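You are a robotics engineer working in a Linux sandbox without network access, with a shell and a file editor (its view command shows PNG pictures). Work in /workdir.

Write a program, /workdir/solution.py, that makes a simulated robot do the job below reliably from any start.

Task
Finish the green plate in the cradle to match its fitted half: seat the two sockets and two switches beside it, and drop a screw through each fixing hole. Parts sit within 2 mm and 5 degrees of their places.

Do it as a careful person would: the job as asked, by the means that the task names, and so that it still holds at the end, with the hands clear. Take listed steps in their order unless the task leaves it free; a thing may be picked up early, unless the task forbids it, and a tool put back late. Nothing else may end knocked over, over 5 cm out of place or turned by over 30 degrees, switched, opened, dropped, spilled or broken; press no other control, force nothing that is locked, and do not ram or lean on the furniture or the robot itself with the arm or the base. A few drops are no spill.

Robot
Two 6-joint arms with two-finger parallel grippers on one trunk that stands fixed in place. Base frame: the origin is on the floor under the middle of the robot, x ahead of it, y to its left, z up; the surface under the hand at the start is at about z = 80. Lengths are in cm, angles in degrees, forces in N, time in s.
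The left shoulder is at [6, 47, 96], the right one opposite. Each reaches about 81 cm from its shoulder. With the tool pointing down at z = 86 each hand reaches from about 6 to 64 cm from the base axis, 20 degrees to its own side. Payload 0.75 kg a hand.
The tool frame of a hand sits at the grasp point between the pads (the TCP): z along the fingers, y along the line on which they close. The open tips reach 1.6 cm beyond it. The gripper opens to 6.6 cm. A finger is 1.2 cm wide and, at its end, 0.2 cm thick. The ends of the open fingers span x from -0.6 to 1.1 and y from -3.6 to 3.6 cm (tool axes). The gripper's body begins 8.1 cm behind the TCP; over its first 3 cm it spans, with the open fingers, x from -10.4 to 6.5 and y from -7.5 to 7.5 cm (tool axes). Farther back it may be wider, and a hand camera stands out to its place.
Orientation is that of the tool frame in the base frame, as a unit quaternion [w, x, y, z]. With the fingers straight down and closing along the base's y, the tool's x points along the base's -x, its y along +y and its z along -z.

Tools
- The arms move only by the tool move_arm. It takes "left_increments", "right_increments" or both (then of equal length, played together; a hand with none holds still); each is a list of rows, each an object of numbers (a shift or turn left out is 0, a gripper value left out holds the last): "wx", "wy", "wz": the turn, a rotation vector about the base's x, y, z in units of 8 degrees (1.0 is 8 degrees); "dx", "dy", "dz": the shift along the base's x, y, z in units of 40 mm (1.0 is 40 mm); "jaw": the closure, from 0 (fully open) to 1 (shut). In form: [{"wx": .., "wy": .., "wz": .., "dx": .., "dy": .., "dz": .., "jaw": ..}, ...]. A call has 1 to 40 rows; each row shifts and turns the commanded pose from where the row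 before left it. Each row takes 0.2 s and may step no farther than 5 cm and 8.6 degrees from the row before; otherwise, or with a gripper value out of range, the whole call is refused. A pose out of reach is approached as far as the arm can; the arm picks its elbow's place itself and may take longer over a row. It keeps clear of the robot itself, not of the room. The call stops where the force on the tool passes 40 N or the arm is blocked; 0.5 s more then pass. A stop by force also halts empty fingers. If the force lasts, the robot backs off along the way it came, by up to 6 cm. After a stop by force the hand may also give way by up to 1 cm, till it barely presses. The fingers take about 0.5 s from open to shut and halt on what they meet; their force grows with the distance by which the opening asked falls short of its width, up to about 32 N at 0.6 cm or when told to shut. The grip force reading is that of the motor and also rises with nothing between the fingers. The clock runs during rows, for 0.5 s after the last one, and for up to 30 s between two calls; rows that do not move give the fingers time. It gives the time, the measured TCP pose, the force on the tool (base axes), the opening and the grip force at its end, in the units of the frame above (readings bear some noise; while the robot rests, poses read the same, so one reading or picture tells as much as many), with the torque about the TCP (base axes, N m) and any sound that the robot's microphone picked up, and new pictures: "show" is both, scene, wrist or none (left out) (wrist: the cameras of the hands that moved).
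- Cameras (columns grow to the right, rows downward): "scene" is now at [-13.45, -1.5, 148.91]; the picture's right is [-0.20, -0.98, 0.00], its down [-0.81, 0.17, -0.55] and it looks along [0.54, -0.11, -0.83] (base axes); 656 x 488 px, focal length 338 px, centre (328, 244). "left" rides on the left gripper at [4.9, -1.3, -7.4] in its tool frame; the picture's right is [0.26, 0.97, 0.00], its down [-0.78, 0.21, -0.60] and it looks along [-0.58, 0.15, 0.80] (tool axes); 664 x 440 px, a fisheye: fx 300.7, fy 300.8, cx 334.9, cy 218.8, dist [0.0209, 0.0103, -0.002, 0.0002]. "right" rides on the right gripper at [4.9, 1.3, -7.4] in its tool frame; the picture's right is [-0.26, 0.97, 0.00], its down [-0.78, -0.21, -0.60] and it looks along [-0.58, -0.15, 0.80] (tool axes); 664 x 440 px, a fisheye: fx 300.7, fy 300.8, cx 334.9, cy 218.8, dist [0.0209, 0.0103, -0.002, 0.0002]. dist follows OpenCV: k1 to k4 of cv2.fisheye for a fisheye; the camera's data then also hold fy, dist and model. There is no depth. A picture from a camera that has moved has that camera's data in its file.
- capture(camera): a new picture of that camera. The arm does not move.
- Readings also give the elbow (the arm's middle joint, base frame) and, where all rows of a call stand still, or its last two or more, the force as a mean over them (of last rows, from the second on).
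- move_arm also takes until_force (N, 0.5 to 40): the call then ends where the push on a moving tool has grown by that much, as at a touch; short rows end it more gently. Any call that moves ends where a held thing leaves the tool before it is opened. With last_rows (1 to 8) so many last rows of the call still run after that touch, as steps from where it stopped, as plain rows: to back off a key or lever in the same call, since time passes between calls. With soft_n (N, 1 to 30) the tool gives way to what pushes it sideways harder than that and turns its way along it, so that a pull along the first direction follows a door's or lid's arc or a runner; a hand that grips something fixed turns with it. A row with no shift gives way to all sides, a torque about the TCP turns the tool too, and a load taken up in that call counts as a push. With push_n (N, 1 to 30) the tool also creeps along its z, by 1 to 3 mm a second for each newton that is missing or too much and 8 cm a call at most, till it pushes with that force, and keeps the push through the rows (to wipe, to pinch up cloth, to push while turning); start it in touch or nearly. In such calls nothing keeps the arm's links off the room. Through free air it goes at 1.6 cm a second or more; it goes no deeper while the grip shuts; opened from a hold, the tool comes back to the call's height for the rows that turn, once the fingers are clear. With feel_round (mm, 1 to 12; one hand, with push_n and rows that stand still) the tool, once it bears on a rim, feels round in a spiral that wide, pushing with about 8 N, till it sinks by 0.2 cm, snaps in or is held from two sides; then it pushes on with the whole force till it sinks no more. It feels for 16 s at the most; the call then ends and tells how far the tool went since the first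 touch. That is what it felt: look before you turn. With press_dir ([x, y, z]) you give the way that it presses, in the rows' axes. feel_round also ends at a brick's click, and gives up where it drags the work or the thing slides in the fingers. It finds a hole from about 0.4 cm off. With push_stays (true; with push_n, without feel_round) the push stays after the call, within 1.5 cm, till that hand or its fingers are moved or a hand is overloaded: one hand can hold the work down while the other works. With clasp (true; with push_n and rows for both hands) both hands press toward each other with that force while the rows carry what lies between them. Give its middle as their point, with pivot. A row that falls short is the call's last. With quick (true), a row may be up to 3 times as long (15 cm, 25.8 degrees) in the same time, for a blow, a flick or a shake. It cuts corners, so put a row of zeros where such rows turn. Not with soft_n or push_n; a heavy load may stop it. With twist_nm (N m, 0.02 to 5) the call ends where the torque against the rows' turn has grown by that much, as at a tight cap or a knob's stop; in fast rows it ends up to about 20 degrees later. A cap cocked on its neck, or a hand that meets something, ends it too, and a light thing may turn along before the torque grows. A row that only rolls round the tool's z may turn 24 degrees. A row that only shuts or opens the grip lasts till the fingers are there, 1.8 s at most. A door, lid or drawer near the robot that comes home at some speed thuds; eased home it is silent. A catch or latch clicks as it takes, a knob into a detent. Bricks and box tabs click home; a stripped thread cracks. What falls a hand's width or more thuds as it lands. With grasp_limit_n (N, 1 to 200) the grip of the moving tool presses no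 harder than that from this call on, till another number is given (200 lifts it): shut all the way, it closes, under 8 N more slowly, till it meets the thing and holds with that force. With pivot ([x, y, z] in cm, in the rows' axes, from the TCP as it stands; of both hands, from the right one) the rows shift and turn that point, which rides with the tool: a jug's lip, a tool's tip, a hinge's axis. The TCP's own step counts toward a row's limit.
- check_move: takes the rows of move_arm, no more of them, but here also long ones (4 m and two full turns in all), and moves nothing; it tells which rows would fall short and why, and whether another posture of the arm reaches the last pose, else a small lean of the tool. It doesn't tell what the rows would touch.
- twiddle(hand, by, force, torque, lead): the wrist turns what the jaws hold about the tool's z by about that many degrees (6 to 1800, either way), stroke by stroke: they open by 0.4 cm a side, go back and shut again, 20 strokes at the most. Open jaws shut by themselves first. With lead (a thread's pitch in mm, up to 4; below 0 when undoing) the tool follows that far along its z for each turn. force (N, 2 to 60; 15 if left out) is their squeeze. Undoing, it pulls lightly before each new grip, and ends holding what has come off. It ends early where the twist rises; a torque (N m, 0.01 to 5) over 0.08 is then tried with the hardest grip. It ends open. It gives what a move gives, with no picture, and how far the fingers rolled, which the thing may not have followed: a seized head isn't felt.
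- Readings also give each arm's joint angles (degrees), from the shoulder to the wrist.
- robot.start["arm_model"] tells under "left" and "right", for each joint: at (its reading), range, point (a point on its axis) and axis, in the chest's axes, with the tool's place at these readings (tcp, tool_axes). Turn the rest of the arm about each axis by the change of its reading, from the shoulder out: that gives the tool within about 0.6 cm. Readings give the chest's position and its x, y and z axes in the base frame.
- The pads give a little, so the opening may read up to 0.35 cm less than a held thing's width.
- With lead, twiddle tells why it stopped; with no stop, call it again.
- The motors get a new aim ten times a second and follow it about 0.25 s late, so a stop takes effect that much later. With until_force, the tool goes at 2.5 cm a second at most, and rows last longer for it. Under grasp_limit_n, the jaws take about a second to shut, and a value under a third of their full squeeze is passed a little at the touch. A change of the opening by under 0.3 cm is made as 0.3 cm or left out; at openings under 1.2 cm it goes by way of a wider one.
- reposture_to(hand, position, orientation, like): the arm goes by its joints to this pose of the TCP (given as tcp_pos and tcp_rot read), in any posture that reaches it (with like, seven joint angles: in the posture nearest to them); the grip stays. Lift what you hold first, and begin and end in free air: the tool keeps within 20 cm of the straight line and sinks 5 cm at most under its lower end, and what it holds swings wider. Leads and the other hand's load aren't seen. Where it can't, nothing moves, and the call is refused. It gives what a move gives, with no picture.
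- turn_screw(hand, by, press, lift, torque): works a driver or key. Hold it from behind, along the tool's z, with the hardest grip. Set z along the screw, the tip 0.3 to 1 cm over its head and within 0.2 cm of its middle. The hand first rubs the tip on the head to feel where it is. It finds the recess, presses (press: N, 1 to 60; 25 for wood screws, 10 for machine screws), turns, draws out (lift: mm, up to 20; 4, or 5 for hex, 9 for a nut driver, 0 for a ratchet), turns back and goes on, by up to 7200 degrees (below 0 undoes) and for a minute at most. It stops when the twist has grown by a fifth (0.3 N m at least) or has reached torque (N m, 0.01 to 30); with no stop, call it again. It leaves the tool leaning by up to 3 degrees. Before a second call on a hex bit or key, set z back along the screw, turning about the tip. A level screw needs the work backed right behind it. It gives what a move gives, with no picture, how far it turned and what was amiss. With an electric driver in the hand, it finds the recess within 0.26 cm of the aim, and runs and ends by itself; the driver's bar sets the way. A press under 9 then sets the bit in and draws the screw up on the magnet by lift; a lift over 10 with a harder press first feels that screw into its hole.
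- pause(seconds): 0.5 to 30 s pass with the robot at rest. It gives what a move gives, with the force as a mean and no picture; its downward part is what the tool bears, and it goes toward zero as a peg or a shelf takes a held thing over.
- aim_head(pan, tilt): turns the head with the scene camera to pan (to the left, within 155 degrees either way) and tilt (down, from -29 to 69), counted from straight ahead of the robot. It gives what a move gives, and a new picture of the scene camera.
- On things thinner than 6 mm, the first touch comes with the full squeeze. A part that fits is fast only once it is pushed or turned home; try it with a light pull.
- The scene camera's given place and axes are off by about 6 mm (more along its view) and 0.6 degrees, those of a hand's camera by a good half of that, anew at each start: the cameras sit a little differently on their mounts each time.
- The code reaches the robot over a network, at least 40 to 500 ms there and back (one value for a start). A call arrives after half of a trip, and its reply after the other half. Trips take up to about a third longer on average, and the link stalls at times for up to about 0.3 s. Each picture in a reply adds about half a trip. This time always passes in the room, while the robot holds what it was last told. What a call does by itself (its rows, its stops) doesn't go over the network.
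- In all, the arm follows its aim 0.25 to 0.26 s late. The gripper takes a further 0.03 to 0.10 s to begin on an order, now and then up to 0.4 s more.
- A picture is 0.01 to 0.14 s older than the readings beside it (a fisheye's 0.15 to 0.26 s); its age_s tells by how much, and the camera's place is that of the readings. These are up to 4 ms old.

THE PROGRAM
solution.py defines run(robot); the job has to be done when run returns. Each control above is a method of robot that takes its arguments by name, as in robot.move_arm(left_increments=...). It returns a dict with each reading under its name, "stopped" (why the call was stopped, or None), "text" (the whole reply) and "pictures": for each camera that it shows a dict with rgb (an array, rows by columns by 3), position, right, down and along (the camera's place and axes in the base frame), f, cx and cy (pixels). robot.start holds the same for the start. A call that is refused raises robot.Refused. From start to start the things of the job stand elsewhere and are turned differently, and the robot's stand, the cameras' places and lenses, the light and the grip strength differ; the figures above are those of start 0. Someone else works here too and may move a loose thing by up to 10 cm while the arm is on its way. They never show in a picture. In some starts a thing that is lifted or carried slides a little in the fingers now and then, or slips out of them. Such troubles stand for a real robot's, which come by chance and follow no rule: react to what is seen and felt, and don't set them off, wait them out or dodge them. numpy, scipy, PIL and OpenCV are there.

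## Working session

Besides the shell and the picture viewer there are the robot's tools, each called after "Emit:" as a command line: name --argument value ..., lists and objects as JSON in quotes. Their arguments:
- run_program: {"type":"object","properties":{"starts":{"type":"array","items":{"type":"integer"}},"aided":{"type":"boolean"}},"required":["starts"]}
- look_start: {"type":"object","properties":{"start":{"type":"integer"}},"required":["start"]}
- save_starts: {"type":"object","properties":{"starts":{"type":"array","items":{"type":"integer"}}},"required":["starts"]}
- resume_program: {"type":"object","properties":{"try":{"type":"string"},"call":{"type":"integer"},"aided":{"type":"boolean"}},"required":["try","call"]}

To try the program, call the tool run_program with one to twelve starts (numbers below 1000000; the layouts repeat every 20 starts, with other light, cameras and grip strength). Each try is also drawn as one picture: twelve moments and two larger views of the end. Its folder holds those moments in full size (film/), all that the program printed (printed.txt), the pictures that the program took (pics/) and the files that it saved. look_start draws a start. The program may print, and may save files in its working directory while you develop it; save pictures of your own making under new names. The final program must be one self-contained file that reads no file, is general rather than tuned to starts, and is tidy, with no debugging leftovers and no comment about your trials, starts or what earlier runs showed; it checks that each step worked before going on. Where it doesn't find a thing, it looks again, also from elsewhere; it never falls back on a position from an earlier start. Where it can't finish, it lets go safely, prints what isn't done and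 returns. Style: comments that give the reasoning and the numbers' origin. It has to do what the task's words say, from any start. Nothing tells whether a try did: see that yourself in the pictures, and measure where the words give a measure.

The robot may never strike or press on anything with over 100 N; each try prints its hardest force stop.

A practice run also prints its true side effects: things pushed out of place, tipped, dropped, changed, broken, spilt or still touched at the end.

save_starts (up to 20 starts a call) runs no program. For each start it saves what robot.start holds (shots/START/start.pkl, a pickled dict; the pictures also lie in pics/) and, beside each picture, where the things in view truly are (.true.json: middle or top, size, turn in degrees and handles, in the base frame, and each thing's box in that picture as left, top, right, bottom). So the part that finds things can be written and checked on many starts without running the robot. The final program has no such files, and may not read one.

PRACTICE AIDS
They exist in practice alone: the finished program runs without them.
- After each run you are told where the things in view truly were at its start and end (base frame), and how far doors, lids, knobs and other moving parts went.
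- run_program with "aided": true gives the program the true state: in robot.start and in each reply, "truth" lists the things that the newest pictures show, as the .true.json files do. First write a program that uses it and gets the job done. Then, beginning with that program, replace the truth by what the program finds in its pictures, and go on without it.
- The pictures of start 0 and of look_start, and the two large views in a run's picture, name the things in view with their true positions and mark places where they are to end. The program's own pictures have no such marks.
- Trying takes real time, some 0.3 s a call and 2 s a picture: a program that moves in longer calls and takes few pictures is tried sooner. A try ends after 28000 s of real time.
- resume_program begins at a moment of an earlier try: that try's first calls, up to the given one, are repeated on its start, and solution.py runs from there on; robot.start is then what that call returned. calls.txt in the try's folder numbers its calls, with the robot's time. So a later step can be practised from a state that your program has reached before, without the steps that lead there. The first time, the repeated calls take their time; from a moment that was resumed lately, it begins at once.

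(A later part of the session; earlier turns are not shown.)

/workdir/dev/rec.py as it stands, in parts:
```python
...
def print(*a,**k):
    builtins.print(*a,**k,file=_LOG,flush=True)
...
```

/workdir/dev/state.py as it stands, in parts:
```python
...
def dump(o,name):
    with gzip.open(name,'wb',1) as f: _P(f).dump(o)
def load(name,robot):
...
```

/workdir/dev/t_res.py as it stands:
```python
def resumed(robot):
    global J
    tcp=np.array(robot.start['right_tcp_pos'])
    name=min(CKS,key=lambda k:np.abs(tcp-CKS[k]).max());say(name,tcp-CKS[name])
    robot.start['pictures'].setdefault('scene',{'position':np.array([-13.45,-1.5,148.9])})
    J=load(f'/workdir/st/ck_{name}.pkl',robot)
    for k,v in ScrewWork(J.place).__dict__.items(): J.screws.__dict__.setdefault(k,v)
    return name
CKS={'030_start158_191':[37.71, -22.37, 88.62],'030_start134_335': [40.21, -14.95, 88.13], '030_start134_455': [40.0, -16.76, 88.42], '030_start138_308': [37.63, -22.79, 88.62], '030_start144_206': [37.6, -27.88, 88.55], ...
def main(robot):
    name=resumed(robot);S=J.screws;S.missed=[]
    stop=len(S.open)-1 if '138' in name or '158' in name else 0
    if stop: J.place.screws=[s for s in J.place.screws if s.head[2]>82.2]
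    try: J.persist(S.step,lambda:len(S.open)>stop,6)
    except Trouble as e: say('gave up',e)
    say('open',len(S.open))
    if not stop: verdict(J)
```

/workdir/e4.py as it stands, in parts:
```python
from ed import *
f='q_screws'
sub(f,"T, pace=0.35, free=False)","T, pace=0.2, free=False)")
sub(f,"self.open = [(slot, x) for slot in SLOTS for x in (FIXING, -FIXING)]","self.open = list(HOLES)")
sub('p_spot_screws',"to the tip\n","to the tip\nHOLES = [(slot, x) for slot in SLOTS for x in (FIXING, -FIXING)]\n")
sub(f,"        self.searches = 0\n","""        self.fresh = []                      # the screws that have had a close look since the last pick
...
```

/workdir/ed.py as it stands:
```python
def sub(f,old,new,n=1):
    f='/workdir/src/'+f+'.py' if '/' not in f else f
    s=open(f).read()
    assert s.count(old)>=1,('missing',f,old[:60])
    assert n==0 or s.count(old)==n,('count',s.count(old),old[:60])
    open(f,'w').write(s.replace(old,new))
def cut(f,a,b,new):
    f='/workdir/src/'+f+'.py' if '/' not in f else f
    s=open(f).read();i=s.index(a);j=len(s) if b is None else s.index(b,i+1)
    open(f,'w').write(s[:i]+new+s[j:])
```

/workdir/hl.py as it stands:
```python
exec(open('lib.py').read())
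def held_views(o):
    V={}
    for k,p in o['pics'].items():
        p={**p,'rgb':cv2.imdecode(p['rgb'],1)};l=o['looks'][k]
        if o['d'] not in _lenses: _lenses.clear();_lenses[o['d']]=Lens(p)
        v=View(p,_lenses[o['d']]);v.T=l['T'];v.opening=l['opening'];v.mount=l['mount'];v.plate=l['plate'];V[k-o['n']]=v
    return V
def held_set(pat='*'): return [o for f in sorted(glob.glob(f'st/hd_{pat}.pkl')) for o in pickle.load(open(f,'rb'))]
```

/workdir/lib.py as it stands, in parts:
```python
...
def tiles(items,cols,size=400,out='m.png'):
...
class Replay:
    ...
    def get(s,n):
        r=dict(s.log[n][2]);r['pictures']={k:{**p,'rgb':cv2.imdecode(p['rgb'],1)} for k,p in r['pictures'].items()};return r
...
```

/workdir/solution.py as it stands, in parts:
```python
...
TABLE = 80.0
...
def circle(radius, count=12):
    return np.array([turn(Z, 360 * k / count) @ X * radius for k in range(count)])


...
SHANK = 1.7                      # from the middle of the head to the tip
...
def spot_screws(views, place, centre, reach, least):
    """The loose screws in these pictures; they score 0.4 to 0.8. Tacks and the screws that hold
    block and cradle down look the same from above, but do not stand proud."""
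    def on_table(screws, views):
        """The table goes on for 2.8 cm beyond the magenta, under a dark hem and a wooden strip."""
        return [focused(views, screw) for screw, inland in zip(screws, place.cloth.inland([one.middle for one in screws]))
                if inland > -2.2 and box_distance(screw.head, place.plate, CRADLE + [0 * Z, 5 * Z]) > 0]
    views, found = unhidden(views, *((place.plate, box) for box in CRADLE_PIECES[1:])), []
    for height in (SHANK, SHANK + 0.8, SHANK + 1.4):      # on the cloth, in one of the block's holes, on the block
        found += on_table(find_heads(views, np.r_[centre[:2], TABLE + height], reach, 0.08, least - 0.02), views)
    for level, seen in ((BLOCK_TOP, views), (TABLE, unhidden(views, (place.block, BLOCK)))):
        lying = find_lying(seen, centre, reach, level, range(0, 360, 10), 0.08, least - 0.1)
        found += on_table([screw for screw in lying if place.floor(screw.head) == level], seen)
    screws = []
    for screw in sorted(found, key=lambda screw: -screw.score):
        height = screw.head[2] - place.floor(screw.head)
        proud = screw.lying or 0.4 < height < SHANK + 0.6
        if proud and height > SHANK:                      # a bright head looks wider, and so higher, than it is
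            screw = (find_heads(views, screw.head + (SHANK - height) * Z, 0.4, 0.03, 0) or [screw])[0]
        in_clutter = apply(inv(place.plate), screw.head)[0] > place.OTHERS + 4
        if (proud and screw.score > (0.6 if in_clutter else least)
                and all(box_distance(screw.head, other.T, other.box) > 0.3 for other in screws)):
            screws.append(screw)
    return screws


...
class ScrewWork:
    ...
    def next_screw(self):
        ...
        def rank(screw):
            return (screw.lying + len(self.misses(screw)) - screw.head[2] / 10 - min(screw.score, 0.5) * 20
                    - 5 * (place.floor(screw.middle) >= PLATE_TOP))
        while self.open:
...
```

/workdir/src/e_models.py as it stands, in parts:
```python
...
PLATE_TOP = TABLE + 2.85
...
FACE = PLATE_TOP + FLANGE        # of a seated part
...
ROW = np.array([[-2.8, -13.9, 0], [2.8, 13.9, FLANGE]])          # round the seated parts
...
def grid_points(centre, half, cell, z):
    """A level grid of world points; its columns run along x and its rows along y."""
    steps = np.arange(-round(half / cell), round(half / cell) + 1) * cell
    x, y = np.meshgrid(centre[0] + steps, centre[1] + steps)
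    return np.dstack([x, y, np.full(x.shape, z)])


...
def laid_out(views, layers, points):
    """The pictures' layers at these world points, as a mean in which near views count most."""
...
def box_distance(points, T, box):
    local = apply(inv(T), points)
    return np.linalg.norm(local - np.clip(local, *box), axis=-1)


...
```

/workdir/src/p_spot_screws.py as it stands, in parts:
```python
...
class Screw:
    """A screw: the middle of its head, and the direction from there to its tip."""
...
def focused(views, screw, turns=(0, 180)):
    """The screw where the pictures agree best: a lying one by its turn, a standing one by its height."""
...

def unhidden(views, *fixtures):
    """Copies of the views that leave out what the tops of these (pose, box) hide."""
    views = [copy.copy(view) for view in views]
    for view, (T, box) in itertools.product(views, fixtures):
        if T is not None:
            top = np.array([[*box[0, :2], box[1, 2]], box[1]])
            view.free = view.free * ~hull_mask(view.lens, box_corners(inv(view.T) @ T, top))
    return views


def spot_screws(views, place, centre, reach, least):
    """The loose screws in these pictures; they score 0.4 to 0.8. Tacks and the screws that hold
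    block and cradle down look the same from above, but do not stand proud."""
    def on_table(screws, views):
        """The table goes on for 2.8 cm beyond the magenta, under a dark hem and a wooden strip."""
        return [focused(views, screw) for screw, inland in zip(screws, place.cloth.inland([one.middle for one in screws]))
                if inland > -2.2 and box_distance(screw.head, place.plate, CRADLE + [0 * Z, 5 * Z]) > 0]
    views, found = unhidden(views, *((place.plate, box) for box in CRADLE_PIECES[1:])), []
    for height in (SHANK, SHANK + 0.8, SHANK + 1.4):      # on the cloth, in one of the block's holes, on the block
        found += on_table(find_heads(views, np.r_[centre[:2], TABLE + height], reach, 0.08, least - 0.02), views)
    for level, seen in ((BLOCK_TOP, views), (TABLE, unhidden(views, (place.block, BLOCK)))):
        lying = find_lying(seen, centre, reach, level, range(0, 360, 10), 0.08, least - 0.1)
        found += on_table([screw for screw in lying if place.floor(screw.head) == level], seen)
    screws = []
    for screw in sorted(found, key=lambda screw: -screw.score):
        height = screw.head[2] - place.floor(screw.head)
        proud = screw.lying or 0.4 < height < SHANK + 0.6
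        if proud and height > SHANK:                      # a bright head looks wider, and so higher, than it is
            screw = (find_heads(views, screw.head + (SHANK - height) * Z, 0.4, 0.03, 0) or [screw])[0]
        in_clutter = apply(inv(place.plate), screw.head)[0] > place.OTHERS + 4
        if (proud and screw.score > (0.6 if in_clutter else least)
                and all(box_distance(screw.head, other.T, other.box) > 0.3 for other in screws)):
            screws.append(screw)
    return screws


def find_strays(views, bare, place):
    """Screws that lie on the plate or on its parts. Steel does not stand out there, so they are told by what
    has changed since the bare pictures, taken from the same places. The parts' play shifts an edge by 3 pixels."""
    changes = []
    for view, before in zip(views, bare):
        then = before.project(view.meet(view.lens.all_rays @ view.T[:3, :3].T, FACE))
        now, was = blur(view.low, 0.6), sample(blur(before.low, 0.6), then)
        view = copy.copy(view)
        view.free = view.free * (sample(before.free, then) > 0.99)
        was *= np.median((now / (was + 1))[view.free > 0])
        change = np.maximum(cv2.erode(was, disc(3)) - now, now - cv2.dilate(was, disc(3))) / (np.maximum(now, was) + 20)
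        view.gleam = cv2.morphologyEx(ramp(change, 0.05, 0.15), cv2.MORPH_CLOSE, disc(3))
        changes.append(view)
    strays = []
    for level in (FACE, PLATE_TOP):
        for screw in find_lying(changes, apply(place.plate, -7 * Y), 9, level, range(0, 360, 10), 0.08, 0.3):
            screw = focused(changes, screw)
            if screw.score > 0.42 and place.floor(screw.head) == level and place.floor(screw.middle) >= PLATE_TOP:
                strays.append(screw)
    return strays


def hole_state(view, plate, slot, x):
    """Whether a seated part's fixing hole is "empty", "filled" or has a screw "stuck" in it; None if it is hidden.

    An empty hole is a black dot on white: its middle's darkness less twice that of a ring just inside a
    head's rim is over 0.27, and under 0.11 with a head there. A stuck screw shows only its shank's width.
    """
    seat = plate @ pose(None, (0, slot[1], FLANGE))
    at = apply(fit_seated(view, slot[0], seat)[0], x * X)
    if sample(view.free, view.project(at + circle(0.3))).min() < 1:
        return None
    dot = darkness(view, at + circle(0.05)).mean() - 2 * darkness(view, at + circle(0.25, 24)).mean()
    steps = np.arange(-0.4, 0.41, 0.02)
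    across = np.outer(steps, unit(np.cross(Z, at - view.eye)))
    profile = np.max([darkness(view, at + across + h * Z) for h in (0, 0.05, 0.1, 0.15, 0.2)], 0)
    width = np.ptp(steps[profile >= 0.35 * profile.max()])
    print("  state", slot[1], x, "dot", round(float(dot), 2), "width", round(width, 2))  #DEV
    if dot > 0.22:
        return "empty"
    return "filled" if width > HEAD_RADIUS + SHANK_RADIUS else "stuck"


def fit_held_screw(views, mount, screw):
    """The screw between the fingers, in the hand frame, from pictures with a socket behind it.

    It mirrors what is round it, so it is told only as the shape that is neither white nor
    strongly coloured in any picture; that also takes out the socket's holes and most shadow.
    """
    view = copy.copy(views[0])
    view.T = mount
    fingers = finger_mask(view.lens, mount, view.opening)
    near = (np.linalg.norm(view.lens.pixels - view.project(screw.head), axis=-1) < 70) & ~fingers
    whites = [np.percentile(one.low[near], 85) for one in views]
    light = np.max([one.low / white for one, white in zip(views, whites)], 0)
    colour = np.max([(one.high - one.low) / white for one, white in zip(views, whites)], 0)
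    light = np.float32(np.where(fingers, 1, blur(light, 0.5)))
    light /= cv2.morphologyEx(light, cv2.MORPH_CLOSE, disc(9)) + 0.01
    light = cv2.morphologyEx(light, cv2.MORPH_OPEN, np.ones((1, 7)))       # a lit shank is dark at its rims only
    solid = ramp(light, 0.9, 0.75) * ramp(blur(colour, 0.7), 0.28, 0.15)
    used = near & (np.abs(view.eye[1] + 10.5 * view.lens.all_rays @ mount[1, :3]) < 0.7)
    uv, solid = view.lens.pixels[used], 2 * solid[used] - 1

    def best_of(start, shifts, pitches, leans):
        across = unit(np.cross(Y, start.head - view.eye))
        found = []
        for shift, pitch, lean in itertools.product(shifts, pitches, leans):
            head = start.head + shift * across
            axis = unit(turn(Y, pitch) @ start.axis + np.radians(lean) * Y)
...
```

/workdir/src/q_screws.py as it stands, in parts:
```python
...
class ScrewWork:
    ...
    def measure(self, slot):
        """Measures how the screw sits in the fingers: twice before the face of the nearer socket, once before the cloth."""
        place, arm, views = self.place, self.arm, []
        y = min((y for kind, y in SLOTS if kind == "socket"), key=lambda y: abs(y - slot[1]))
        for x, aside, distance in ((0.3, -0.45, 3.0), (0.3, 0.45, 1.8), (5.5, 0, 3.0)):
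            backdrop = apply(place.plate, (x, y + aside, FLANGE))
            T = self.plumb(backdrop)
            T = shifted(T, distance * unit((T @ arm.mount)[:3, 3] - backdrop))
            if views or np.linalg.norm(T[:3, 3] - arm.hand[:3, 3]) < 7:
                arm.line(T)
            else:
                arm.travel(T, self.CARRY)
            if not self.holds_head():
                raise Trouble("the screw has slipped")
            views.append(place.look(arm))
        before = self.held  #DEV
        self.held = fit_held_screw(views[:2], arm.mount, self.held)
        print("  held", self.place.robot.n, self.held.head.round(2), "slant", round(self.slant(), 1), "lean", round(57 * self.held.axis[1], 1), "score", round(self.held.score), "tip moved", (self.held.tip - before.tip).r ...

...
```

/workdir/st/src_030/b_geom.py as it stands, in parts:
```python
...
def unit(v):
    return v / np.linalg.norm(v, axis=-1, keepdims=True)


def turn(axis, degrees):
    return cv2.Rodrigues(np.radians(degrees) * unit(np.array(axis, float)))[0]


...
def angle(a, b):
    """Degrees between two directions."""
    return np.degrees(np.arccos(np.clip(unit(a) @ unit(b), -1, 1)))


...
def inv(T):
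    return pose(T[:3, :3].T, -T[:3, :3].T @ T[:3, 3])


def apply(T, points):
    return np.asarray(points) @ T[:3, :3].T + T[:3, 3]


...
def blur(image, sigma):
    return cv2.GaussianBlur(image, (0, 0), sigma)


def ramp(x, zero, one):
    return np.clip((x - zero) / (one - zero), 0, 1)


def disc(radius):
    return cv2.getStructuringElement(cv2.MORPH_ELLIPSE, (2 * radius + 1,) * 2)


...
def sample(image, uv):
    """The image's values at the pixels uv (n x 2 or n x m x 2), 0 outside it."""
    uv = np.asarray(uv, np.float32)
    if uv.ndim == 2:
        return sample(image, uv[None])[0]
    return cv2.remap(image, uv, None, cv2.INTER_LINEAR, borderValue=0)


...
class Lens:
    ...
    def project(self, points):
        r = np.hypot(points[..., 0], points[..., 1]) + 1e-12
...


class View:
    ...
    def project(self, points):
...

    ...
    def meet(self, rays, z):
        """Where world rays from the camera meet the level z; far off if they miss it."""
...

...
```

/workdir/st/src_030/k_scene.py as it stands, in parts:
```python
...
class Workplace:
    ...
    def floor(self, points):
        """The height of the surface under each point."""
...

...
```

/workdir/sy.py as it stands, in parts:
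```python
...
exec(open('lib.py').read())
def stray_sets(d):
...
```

View /workdir/m.png

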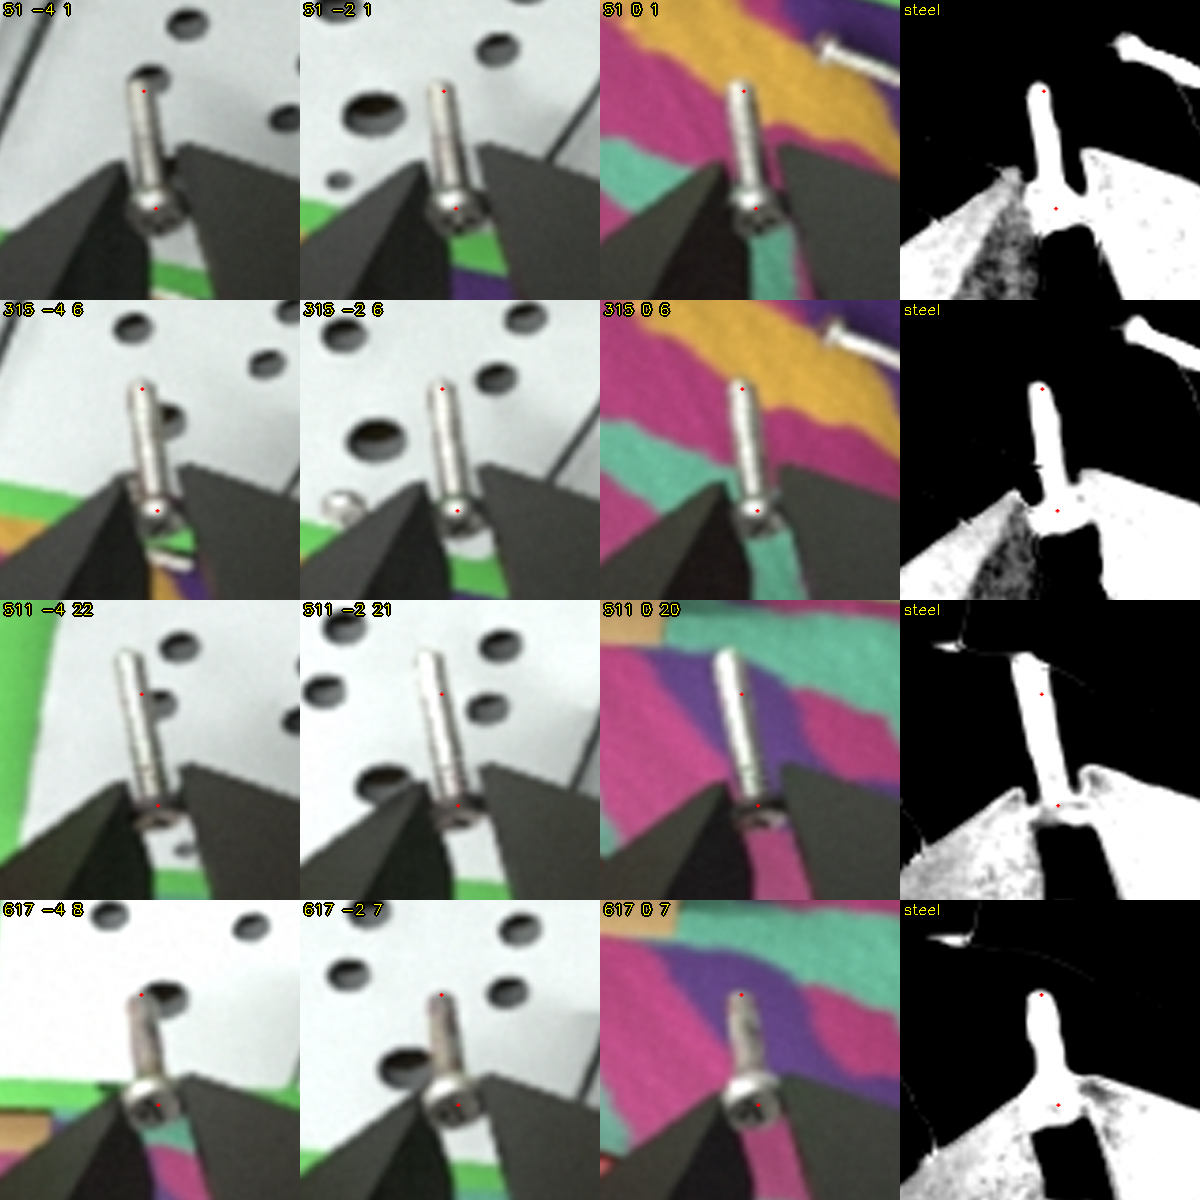

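```bash
cd /workdir && python3 - <<'E'
from ed import *
sub('p_spot_screws','''def fit_held_screw(views, mount, screw):
    """The screw between the fingers, in the hand frame, from pictures with a socket behind it.

    It mirrors what is round it, so it is told only as the shape that is neither white nor
    strongly coloured in any picture; that also takes out the socket's holes and most shadow.
    """''','''def fit_held_screw(views, over_cloth, mount, screw):
    """The screw between the fingers, in the hand frame.

    Where it is lit, it shows before the cloth. Elsewhere it mirrors the cloth, and is told in the views with a
    socket behind it: as the shape that is neither white nor strongly coloured in any, unlike holes and shadows.
    """''')
sub('p_spot_screws','''    solid = ramp(light, 0.9, 0.75) * ramp(blur(colour, 0.7), 0.28, 0.15)
''','''    solid = np.maximum(ramp(light, 0.9, 0.75) * ramp(blur(colour, 0.7), 0.28, 0.15), over_cloth.steel * over_cloth.free)
''')
sub('q_screws','fit_held_screw(views[:2], arm.mount, self.held)','fit_held_screw(views[:2], *unhidden(views[2:], (place.plate, ROW)), arm.mount, self.held)')
E
cat > w5.py <<'E'
exec(open('hl.py').read())
S=[o for p in ('036*','039*','04*') for o in held_set(p)];I=[]
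for o in S:
    V=held_views(o);m=V[0].mount
    old=Screw(o['head'],unit(turn(Y,o['slant'])@Z+np.radians(o['lean'])*Y),0)
    H=V[0].T@inv(m)
    pr=Screw(o['head'],unit(-H[2,:3]*(1,0,1)),0)
    sc=fit_held_screw([V[-4],V[-2]],*unhidden([V[0]],(V[0].plate,ROW)),m,pr)
    def t(s,k): return round(angle((V[k].T@inv(m))[:3,:3]@s.axis,-Z))
    print(o['d'],o['n'],'true',o['tilt'][o['n']],o['tilt'].get(o['n']+2),'old',t(old,0),t(old,2) if 2 in V else '','new',t(sc,0),t(sc,2) if 2 in V else '',(sc.tip-old.tip).round(2),(sc.head-old.head).round(2))
    c=V[0].lens.project(apply(inv(m),[sc.head,sc.tip]))
    I.append((V[0].rgb,c.mean(0),35,f"{o['n']}",c))
tiles(I,6,200)
E
python3 w5.py
```

```text
036_start134 70 true 3 2 old 0 0 new 2 1 [ 0.02  0.   -0.03] [-0.03  0.   -0.01]
036_start134 110 true 3 3 old 4 0 new 4 1 [-0.01 -0.    0.  ] [0. 0. 0.]
036_start134 150 true 1 1 old 2 0 new 2 1 [-0.01  0.    0.  ] [0. 0. 0.]
036_start134 180 true 1 2 old 0 1 new 0 1 [-0.01  0.    0.  ] [0. 0. 0.]
039_start138 27 true 1 0 old 1 0 new 2 1 [-0.03  0.    0.01] [0. 0. 0.]
042_start158 28 true 4 2 old 4 0 new 4 1 [ 0.02  0.   -0.01] [0. 0. 0.]
043_start138 30 true 5 1 old 5 0 new 5 0 [-0.01 -0.    0.  ] [0. 0. 0.]
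044_start158 81 true 5 0 old 5 0 new 5 1 [-0.01  0.    0.  ] [0. 0. 0.]
045_start138 53 true 9 2 old 7 0 new 7 1 [-0.01  0.    0.01] [0. 0. 0.]
046_start144 22 true 3 None old 3  new 3  [ 0.02 -0.   -0.01] [0. 0. 0.]
046_start144 51 true 1 6 old 5 0 new 3 3 [ 0.07  0.   -0.02] [0. 0. 0.]
046_start144 75 true 3 None old 5  new 4  [ 0.05  0.   -0.01] [0. 0. 0.]
046_start144 129 true 1 2 old 2 0 new 2 1 [ 0.02  0.   -0.01] [0. 0. 0.]
046_start144 157 true 4 None old 6  new 6  [-0.03 -0.04  0.03] [0.03 0.   0.01]
046_start144 187 true 1 2 old 2 0 new 2 0 [-0.  0.  0.] [0. 0. 0.]
046_start144 254 true 12 None old 10  new 11  [-0.02  0.    0.  ] [0. 0. 0.]
046_start144 315 true 6 7 old 1 0 new 0 1 [ 0.03  0.   -0.01] [0. 0. 0.]
046_start144 337 true 17 16 old 10 23 new 13 20 [ 0.07  0.   -0.04] [0. 0. 0.]
046_start144 348 true 3 4 old 2 0 new 2 1 [ 0.03  0.   -0.01] [0. 0. 0.]
046_start144 402 true 8 None old 10  new 9  [ 0.02  0.   -0.  ] [0. 0. 0.]
046_start144 469 true 2 2 old 1 0 new 3 3 [ 0.07 -0.04 -0.03] [0. 0. 0.]
046_start144 511 true 20 None old 5  new 19  [ 0.57  0.   -0.35] [-0.05  0.   -0.03]
046_start144 617 true 7 3 old 4 0 new 4 0 [-0.01 -0.01  0.  ] [0. 0. 0.]
```

```bash
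cd /workdir && cat > w4.py <<'E'
exec(open('sy.py').read())
W,S=stray_sets('046_start144');bare=S[0][1];I=[]
pickle.dump((W,[(n,V,tr) for n,V,tr in S[:1]+[s for s in S if s[0] in (90,269,526,597)]]),open('/tmp/stray.pkl','wb'))
for n,V,tr in S[1:]:
    print(n,[(t[0].round(2).tolist(),t[1]) for t in tr])
    if n in (90,269,526):
        for t in tr[:1]:
            for v in V:
                c=v.project(apply(W.plate,t[0])[None])[0]
                I+=[(v.rgb,c,45,n),(255*v.pits,c,45,n,c)]
tiles(I,4,330)
E
python3 w4.py
```

```text
37 []
90 [([-1.62, -1.49, 0.75], 85)]
172 []
233 []
269 [([-2.34, -4.68, 0.75], 85)]
297 [([-2.34, -4.68, 0.75], 85)]
383 [([-2.24, -4.68, 0.75], 85)]
417 [([-2.24, -4.68, 0.75], 85)]
440 [([-2.24, -4.68, 0.75], 85)]
526 [([-2.24, -4.68, 0.75], 85), ([-1.76, -8.58, 0.85], 74)]
565 [([-2.24, -4.68, 0.75], 85), ([-1.76, -8.58, 0.85], 74)]
597 [([-2.24, -4.68, 0.75], 85), ([-1.76, -8.58, 0.85], 74)]
680 [([-2.24, -4.68, 0.75], 85)]
812 [([-2.24, -4.68, 0.75], 85)]
```

View /workdir/m.png

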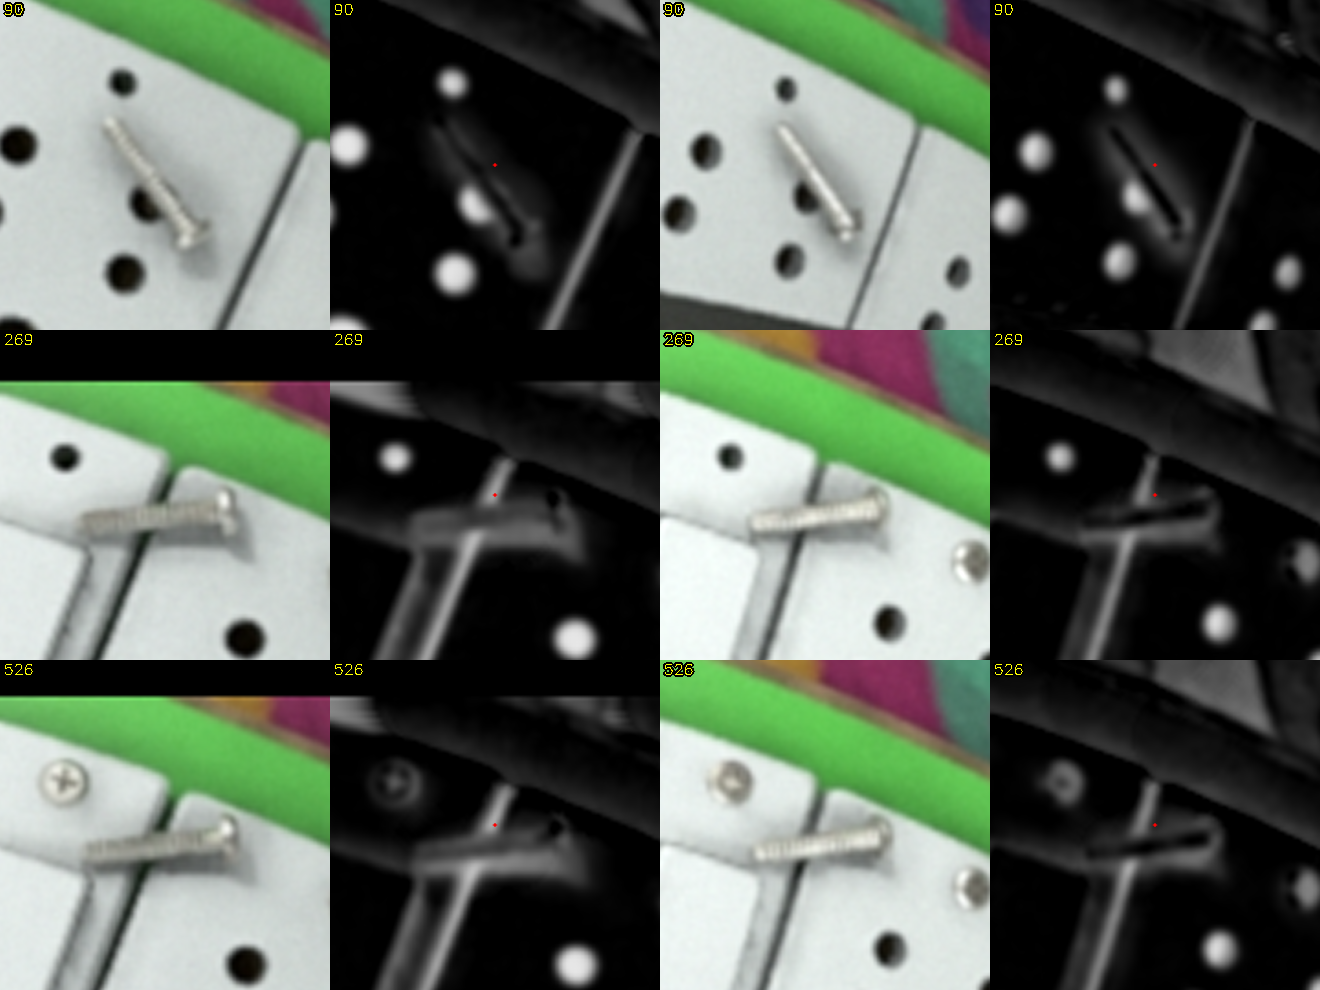

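```bash
cd /workdir && cat > w6.py <<'E'
exec(open('hl.py').read())
W,S=pickle.load(open('/tmp/stray.pkl','rb'));I=[]
def warm(v):
    r,g,b=cv2.split(blur(v.rgb,0.8));w=(r-b)/(r+b+40)
    m=v.white>.8
    return 128+2500*(w-np.median(w[m]))
for n,V,tr in S[1:4]:
    for t in tr[-1:]:
        for v in V:
            c=v.project(apply(W.plate,t[0])[None])[0]
            I+=[(v.rgb,c,45,n),(warm(v),c,45,n)]
for p in ('107','134','136','138','154','156'):
    o=held_set('030_start'+p)[3];V=held_views(o);m=V[0].mount
    c=V[0].lens.project(apply(inv(m),[o['head']]))[0]
    I+=[(V[0].rgb,c,45,p),(warm(V[0]),c,45,p)]
tiles(I,6,220)
E
python3 w6.py
```

```text
(no output)
```

View /workdir/m.png

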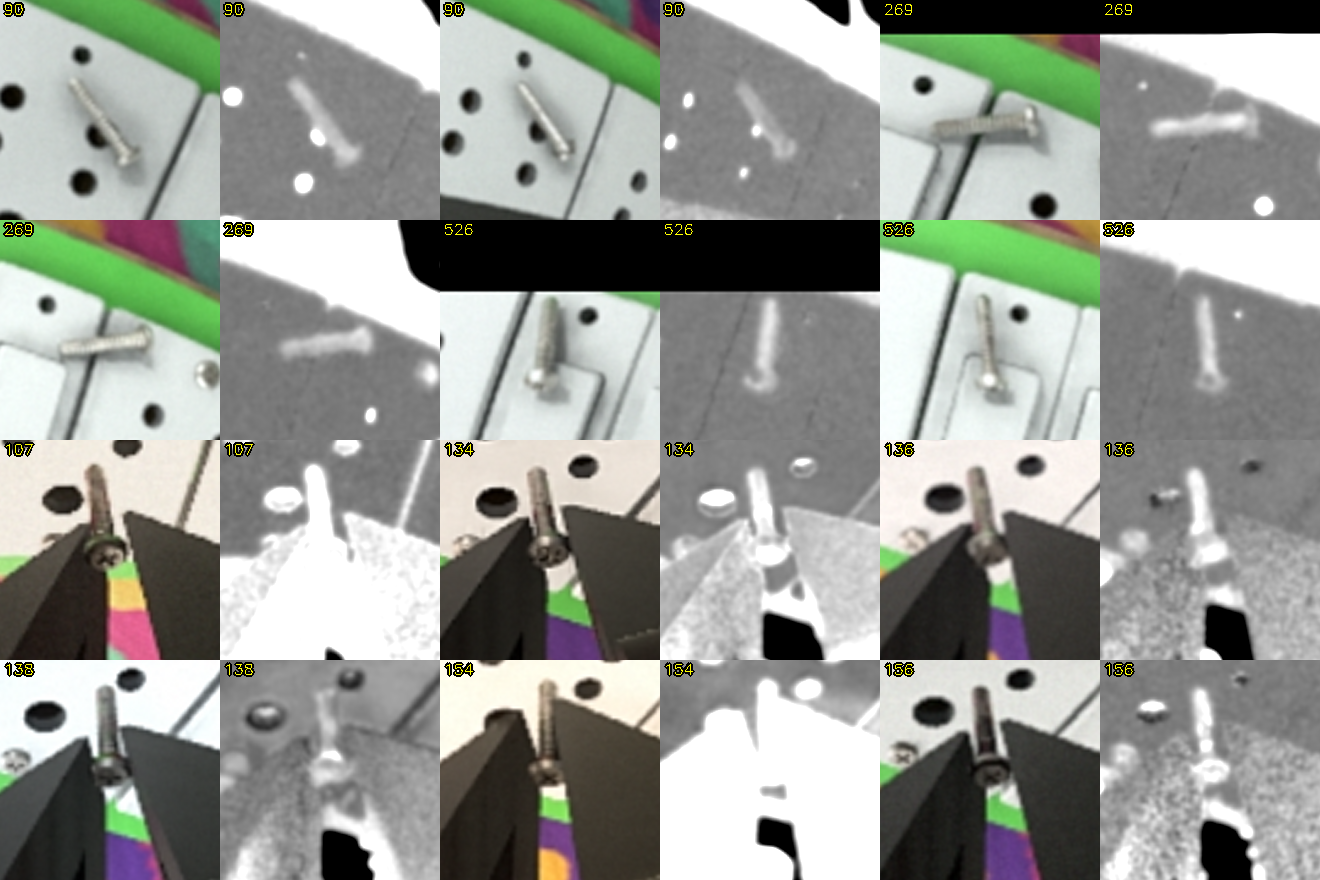

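```bash
cd /workdir && python3 - <<'E'
from ed import *
cut('p_spot_screws','def find_strays','    strays = []','''def find_strays(views, bare, place):
    """Screws that lie on the plate or on its parts. They are told by the tint that has changed since the bare
    pictures, taken from the same places: steel is warmer than the parts by 0.03, and a shadow is not."""
    def warmth(view):
        r, _, b = cv2.split(blur(view.rgb, 0.8))
        return (r - b) / (r + b + 40)
    changes = []
    for view, before in zip(views, bare):
        then = before.project(view.meet(view.lens.all_rays @ view.T[:3, :3].T, FACE))
        now, was = warmth(view), sample(warmth(before), then)
        was += np.average(np.clip(now - was, -0.03, 0.03), weights=view.white * view.free + 1e-9)
        view = copy.copy(view)
        view.free = view.free * (sample(before.free, then) > 0.99)
        # The parts' play shifts an edge by 2 pixels.
        view.gleam = ramp(np.maximum(cv2.erode(was, disc(2)) - now, now - cv2.dilate(was, disc(2))), 0.004, 0.016)
        changes.append(view)
''')
E
cat > w4.py <<'E'
exec(open('sy.py').read())
I=[]
_fl=find_lying
def find_lying(v,*a):
    global CH;CH=v;r=_fl(v,*a)
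    if a[1]>5: RAW.append([(round(float(s.score),2),apply(inv(W.plate),s.middle)[:2].round(1).tolist()) for s in _fl(v,*a[:-1],.2)[:3]])
    return r
for d in sys.argv[1:]:
  W,S=stray_sets(d);bare=S[0][1] if S else None
  for n,V,tr in S[1:]:
    RAW=[];f=find_strays(V,bare,W)
    print(d,n,[t[0][:2].round(1).tolist() for t in tr],'->',[(round(float(s.score),2),apply(inv(W.plate),s.middle)[:2].round(1).tolist()) for s in f],RAW[0])
    if n in (90,269,526,812) or (d[:3]!='046' and n==S[-1][0]):
        g=apply(W.plate,grid_points((0,-7),8,.03,.7))
        pts=[(apply(inv(W.plate),p)[:2]-(-8,-15))/.03 for s in f for p in (s.head,)]
        I+=[(laid_out(V,lambda v:cv2.split(v.rgb),g),(267,267),267,n,pts),(255*laid_out(CH,lambda v:[v.gleam],g)[...,0],(267,267),267,n)]
tiles(I,4,400)
E
python3 w4.py 046_start144 036_start134 039_start138 044_start158
```

```text
046_start144 37 [] -> [] [(0.4, [5.2, -0.4]), (0.29, [3.8, -1.7]), (0.27, [5.6, 0.3])]
046_start144 90 [[-1.6, -1.5]] -> [(0.68, [-1.4, -1.5]), (0.44, [-1.6, -1.9])] [(0.66, [-1.4, -1.6]), (0.37, [3.8, -1.3]), (0.36, [-1.8, -2.3])]
046_start144 172 [] -> [(0.47, [-2.8, -8.3]), (0.46, [-2.8, -7.6]), (0.53, [-2.9, -7.9]), (0.49, [3.0, -8.1]), (0.46, [3.0, -7.6]), (0.47, [3.0, -8.5]), (0.44, [-2.9, -7.5]), (0.48, [-2.9, -8.3])] [(0.48, [-2.8, -7.9]), (0.47, [2.9, -8.2]), (0.4, [2.8, -7.5])]
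046_start144 233 [] -> [] [(0.62, [8.5, -14.7]), (0.61, [8.8, -13.9]), (0.6, [8.2, -16.0])]
046_start144 269 [[-2.3, -4.7]] -> [(0.78, [-2.1, -4.7]), (0.57, [-1.9, -5.0]), (0.57, [-2.2, -4.4])] [(0.76, [-2.1, -4.7]), (0.39, [-1.7, -5.4]), (0.39, [-2.5, -4.0])]
046_start144 297 [[-2.3, -4.7]] -> [(0.77, [-2.1, -4.7]), (0.58, [-2.2, -4.4]), (0.55, [-1.9, -5.0])] [(0.75, [-2.1, -4.7]), (0.42, [5.2, -0.4]), (0.39, [-2.5, -4.0])]
046_start144 383 [[-2.2, -4.7]] -> [(0.74, [-2.1, -4.6]), (0.56, [-1.9, -4.9]), (0.55, [-2.2, -4.3])] [(0.74, [-2.1, -4.7]), (0.48, [5.4, -1.5]), (0.46, [5.5, -0.5])]
046_start144 417 [[-2.2, -4.7]] -> [(0.75, [-2.1, -4.6]), (0.56, [-1.9, -4.9]), (0.54, [-2.2, -4.3])] [(0.74, [-2.1, -4.7]), (0.4, [-1.7, -5.3]), (0.39, [-2.4, -4.0])]
046_start144 440 [[-2.2, -4.7]] -> [(0.75, [-2.1, -4.6]), (0.56, [-1.9, -4.9]), (0.56, [-2.2, -4.4])] [(0.73, [-2.1, -4.7]), (0.61, [4.9, 1.0]), (0.58, [6.7, 1.1])]
046_start144 526 [[-2.2, -4.7], [-1.8, -8.6]] -> [(0.76, [-2.0, -4.6]), (0.69, [-1.5, -8.6]), (0.57, [-2.1, -4.4]), (0.53, [-1.8, -5.0]), (0.53, [-1.3, -8.5]), (0.49, [-2.0, -8.7]), (0.43, [3.0, -7.9])] [(0.74, [-2.0, -4.7]), (0.69, [-1.6, -8.6]), (0.58, [5.9, -0.1])]
046_start144 565 [[-2.2, -4.7], [-1.8, -8.6]] -> [(0.76, [-2.0, -4.6]), (0.69, [-1.6, -8.6]), (0.59, [-2.1, -4.4]), (0.54, [-1.8, -5.0]), (0.51, [-1.9, -8.7]), (0.53, [-1.3, -8.5])] [(0.74, [-2.0, -4.7]), (0.7, [-1.6, -8.6]), (0.4, [-2.4, -4.0])]
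046_start144 597 [[-2.2, -4.7], [-1.8, -8.6]] -> [(0.76, [-2.0, -4.6]), (0.69, [-1.6, -8.6]), (0.51, [-2.0, -8.7]), (0.59, [-2.1, -4.4]), (0.54, [-1.8, -5.0]), (0.5, [-1.3, -8.5])] [(0.74, [-2.0, -4.7]), (0.69, [-1.6, -8.6]), (0.39, [-2.3, -8.8])]
046_start144 680 [[-2.2, -4.7]] -> [(0.76, [-2.0, -4.6]), (0.56, [-1.9, -4.9]), (0.51, [-2.2, -4.3])] [(0.72, [-2.1, -4.6]), (0.45, [3.8, -1.8]), (0.38, [-1.8, -5.3])]
046_start144 812 [[-2.2, -4.7]] -> [(0.77, [-2.1, -4.6]), (0.58, [-1.9, -4.9]), (0.57, [-2.2, -4.3])] [(0.75, [-2.1, -4.7]), (0.4, [-1.7, -5.3]), (0.39, [-2.4, -4.0])]
```

View /workdir/m.png

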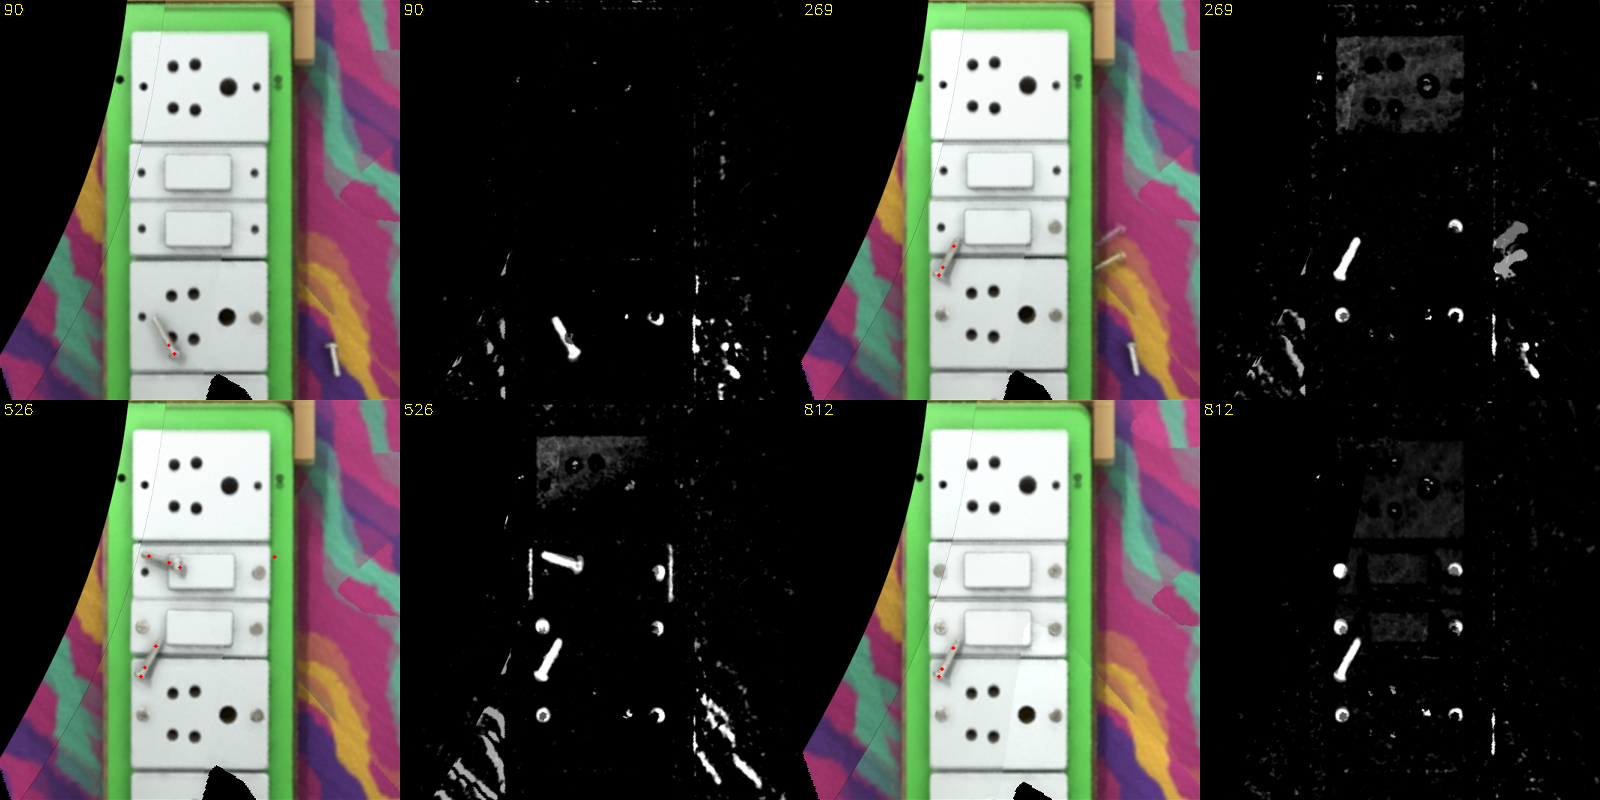

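```bash
cd /workdir && python3 - <<'E'
from ed import *
cut('p_spot_screws','        # The parts\' play shifts an edge by 2','def hole_state','''        # The parts' play shifts an edge by up to 5 pixels; a screw shows 7 wide.
        change = np.maximum(cv2.erode(was, disc(2)) - now, now - cv2.dilate(was, disc(2)))
        view.gleam = cv2.morphologyEx(ramp(change, 0.004, 0.016), cv2.MORPH_OPEN, disc(2))
        changes.append(view)
    strays = []
    for level in (FACE, PLATE_TOP):
        found = find_lying(changes, apply(place.plate, -7 * Y), 9, level, range(0, 360, 10), 0.08, 0.4)
        strays += [focused(changes, screw) for screw in found
                   if place.floor(screw.head) == level and place.floor(screw.middle) >= PLATE_TOP]
    return distinct([screw for screw in strays if screw.score > 0.45])


''')
sub('p_spot_screws','''def unhidden(''','''def distinct(screws):
    """Of matches that overlap, only the best."""
    kept = []
    for screw in sorted(screws, key=lambda screw: -screw.score):
        if all((box_distance([screw.head, screw.middle], other.T, other.box) > (0.3, 0)).all() for other in kept):
            kept.append(screw)
    return kept


def unhidden(''')
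sub('p_spot_screws','''    for screw in sorted(found, key=lambda screw: -screw.score):
        height =''','''    for screw in found:
        height =''')
sub('p_spot_screws','''        if (proud and screw.score > (0.6 if in_clutter else least)
                and all(box_distance(screw.head, other.T, other.box) > 0.3 for other in screws)):
            screws.append(screw)
    return screws
''','''        if proud and screw.score > (0.6 if in_clutter else least):
            screws.append(screw)
    return distinct(screws)
''')
E
python3 w4.py 046_start144 | cut -c1-200
```

```text
046_start144 37 [] -> [] [(0.35, [5.1, -0.7]), (0.26, [5.5, 0.0])]
046_start144 90 [[-1.6, -1.5]] -> [(0.6, [-1.4, -1.5])] [(0.58, [-1.4, -1.6]), (0.34, [-1.8, -2.3]), (0.33, [5.1, -0.7])]
046_start144 172 [] -> [] [(0.34, [-4.3, -0.8]), (0.3, [4.3, -4.5]), (0.27, [5.1, -0.7])]
046_start144 233 [] -> [] [(0.58, [6.8, -13.8]), (0.57, [5.2, 1.7]), (0.55, [3.9, -1.6])]
046_start144 269 [[-2.3, -4.7]] -> [(0.78, [-2.1, -4.7])] [(0.75, [-2.1, -4.7]), (0.39, [-2.5, -4.0]), (0.39, [-1.8, -5.4])]
046_start144 297 [[-2.3, -4.7]] -> [(0.76, [-2.1, -4.7])] [(0.75, [-2.1, -4.7]), (0.4, [-2.5, -4.0]), (0.38, [-1.7, -5.4])]
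046_start144 383 [[-2.2, -4.7]] -> [(0.74, [-2.1, -4.6])] [(0.73, [-2.1, -4.7]), (0.41, [5.5, -0.5]), (0.39, [-2.4, -4.0])]
046_start144 417 [[-2.2, -4.7]] -> [(0.75, [-2.1, -4.6])] [(0.73, [-2.1, -4.7]), (0.41, [-1.7, -5.3]), (0.4, [-2.4, -4.0])]
046_start144 440 [[-2.2, -4.7]] -> [(0.75, [-2.1, -4.6])] [(0.73, [-2.1, -4.7]), (0.61, [4.9, 0.9]), (0.58, [6.7, 1.1])]
046_start144 526 [[-2.2, -4.7], [-1.8, -8.6]] -> [(0.75, [-2.0, -4.6]), (0.67, [-1.5, -8.6])] [(0.73, [-2.0, -4.7]), (0.67, [-1.6, -8.6]), (0.49, [6.0, -0.1])]
046_start144 565 [[-2.2, -4.7], [-1.8, -8.6]] -> [(0.75, [-2.0, -4.6]), (0.65, [-1.6, -8.6])] [(0.72, [-2.0, -4.7]), (0.65, [-1.6, -8.6]), (0.4, [-2.4, -4.0])]
046_start144 597 [[-2.2, -4.7], [-1.8, -8.6]] -> [(0.75, [-2.0, -4.6]), (0.66, [-1.6, -8.6])] [(0.73, [-2.0, -4.7]), (0.66, [-1.6, -8.6]), (0.4, [-2.4, -4.0])]
046_start144 680 [[-2.2, -4.7]] -> [(0.73, [-2.0, -4.6])] [(0.7, [-2.1, -4.6]), (0.36, [-2.4, -3.9]), (0.36, [-1.8, -5.3])]
046_start144 812 [[-2.2, -4.7]] -> [(0.76, [-2.1, -4.6])] [(0.75, [-2.1, -4.7]), (0.4, [-2.4, -4.0]), (0.39, [-1.7, -5.3])]
```

```bash
cd /workdir && python3 - <<'E'
from ed import *
sub('p_spot_screws','place.floor(screw.middle) >= PLATE_TOP]','place.floor(screw.middle + circle(0.2)).min() >= PLATE_TOP]')
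sub('p_spot_screws','''        height = screw.head[2] - place.floor(screw.head)
        proud = screw.lying or 0.4 < height < SHANK + 0.6
''','''        height = screw.head[2] - place.floor(screw.head)
        proud = screw.lying or (0.4 < height < SHANK + 0.6 and screw.head[2] > TABLE + 0.8)
''')
sub('q_screws','''                    - 5 * (place.floor(screw.middle) >= PLATE_TOP))''','''                    - 5 * (place.floor(screw.middle) >= PLATE_TOP) - 0.5 * (screw in self.fresh))''')
E
cat > mk.py <<'E'
# builds solution.py from src/ plus optional dev tails; with none, the DEV lines are stripped
import glob,sys
s=''.join(open(f).read() for f in sorted(glob.glob('src/*.py')))
if len(sys.argv)==1: s=''.join(l for l in s.splitlines(True) if '#DEV' not in l)
for f in sys.argv[1:]: s+='\n\n'+open(f).read()
open('solution.py','w').write(s)
compile(s,'s','exec')
E
cp -r src st/src_046; python3 mk.py dev/rec.py dev/t_full.py; ls runs | sed 's/.*start//' | sort -n | uniq | tr '\n' ' '
```

```text
0 1 2 20 21 22 23 24 26 28 34 38 40 41 43 44 45 46 47 48 49 50 51 52 53 55 56 61 63 64 67 69 70 77 79 85 86 88 91 92 93 95 99 100 101 102 103 104 105 106 107 109 111 112 114 115 116 118 125 126 128 129 133 134 136 138 144 154 156 158 
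```

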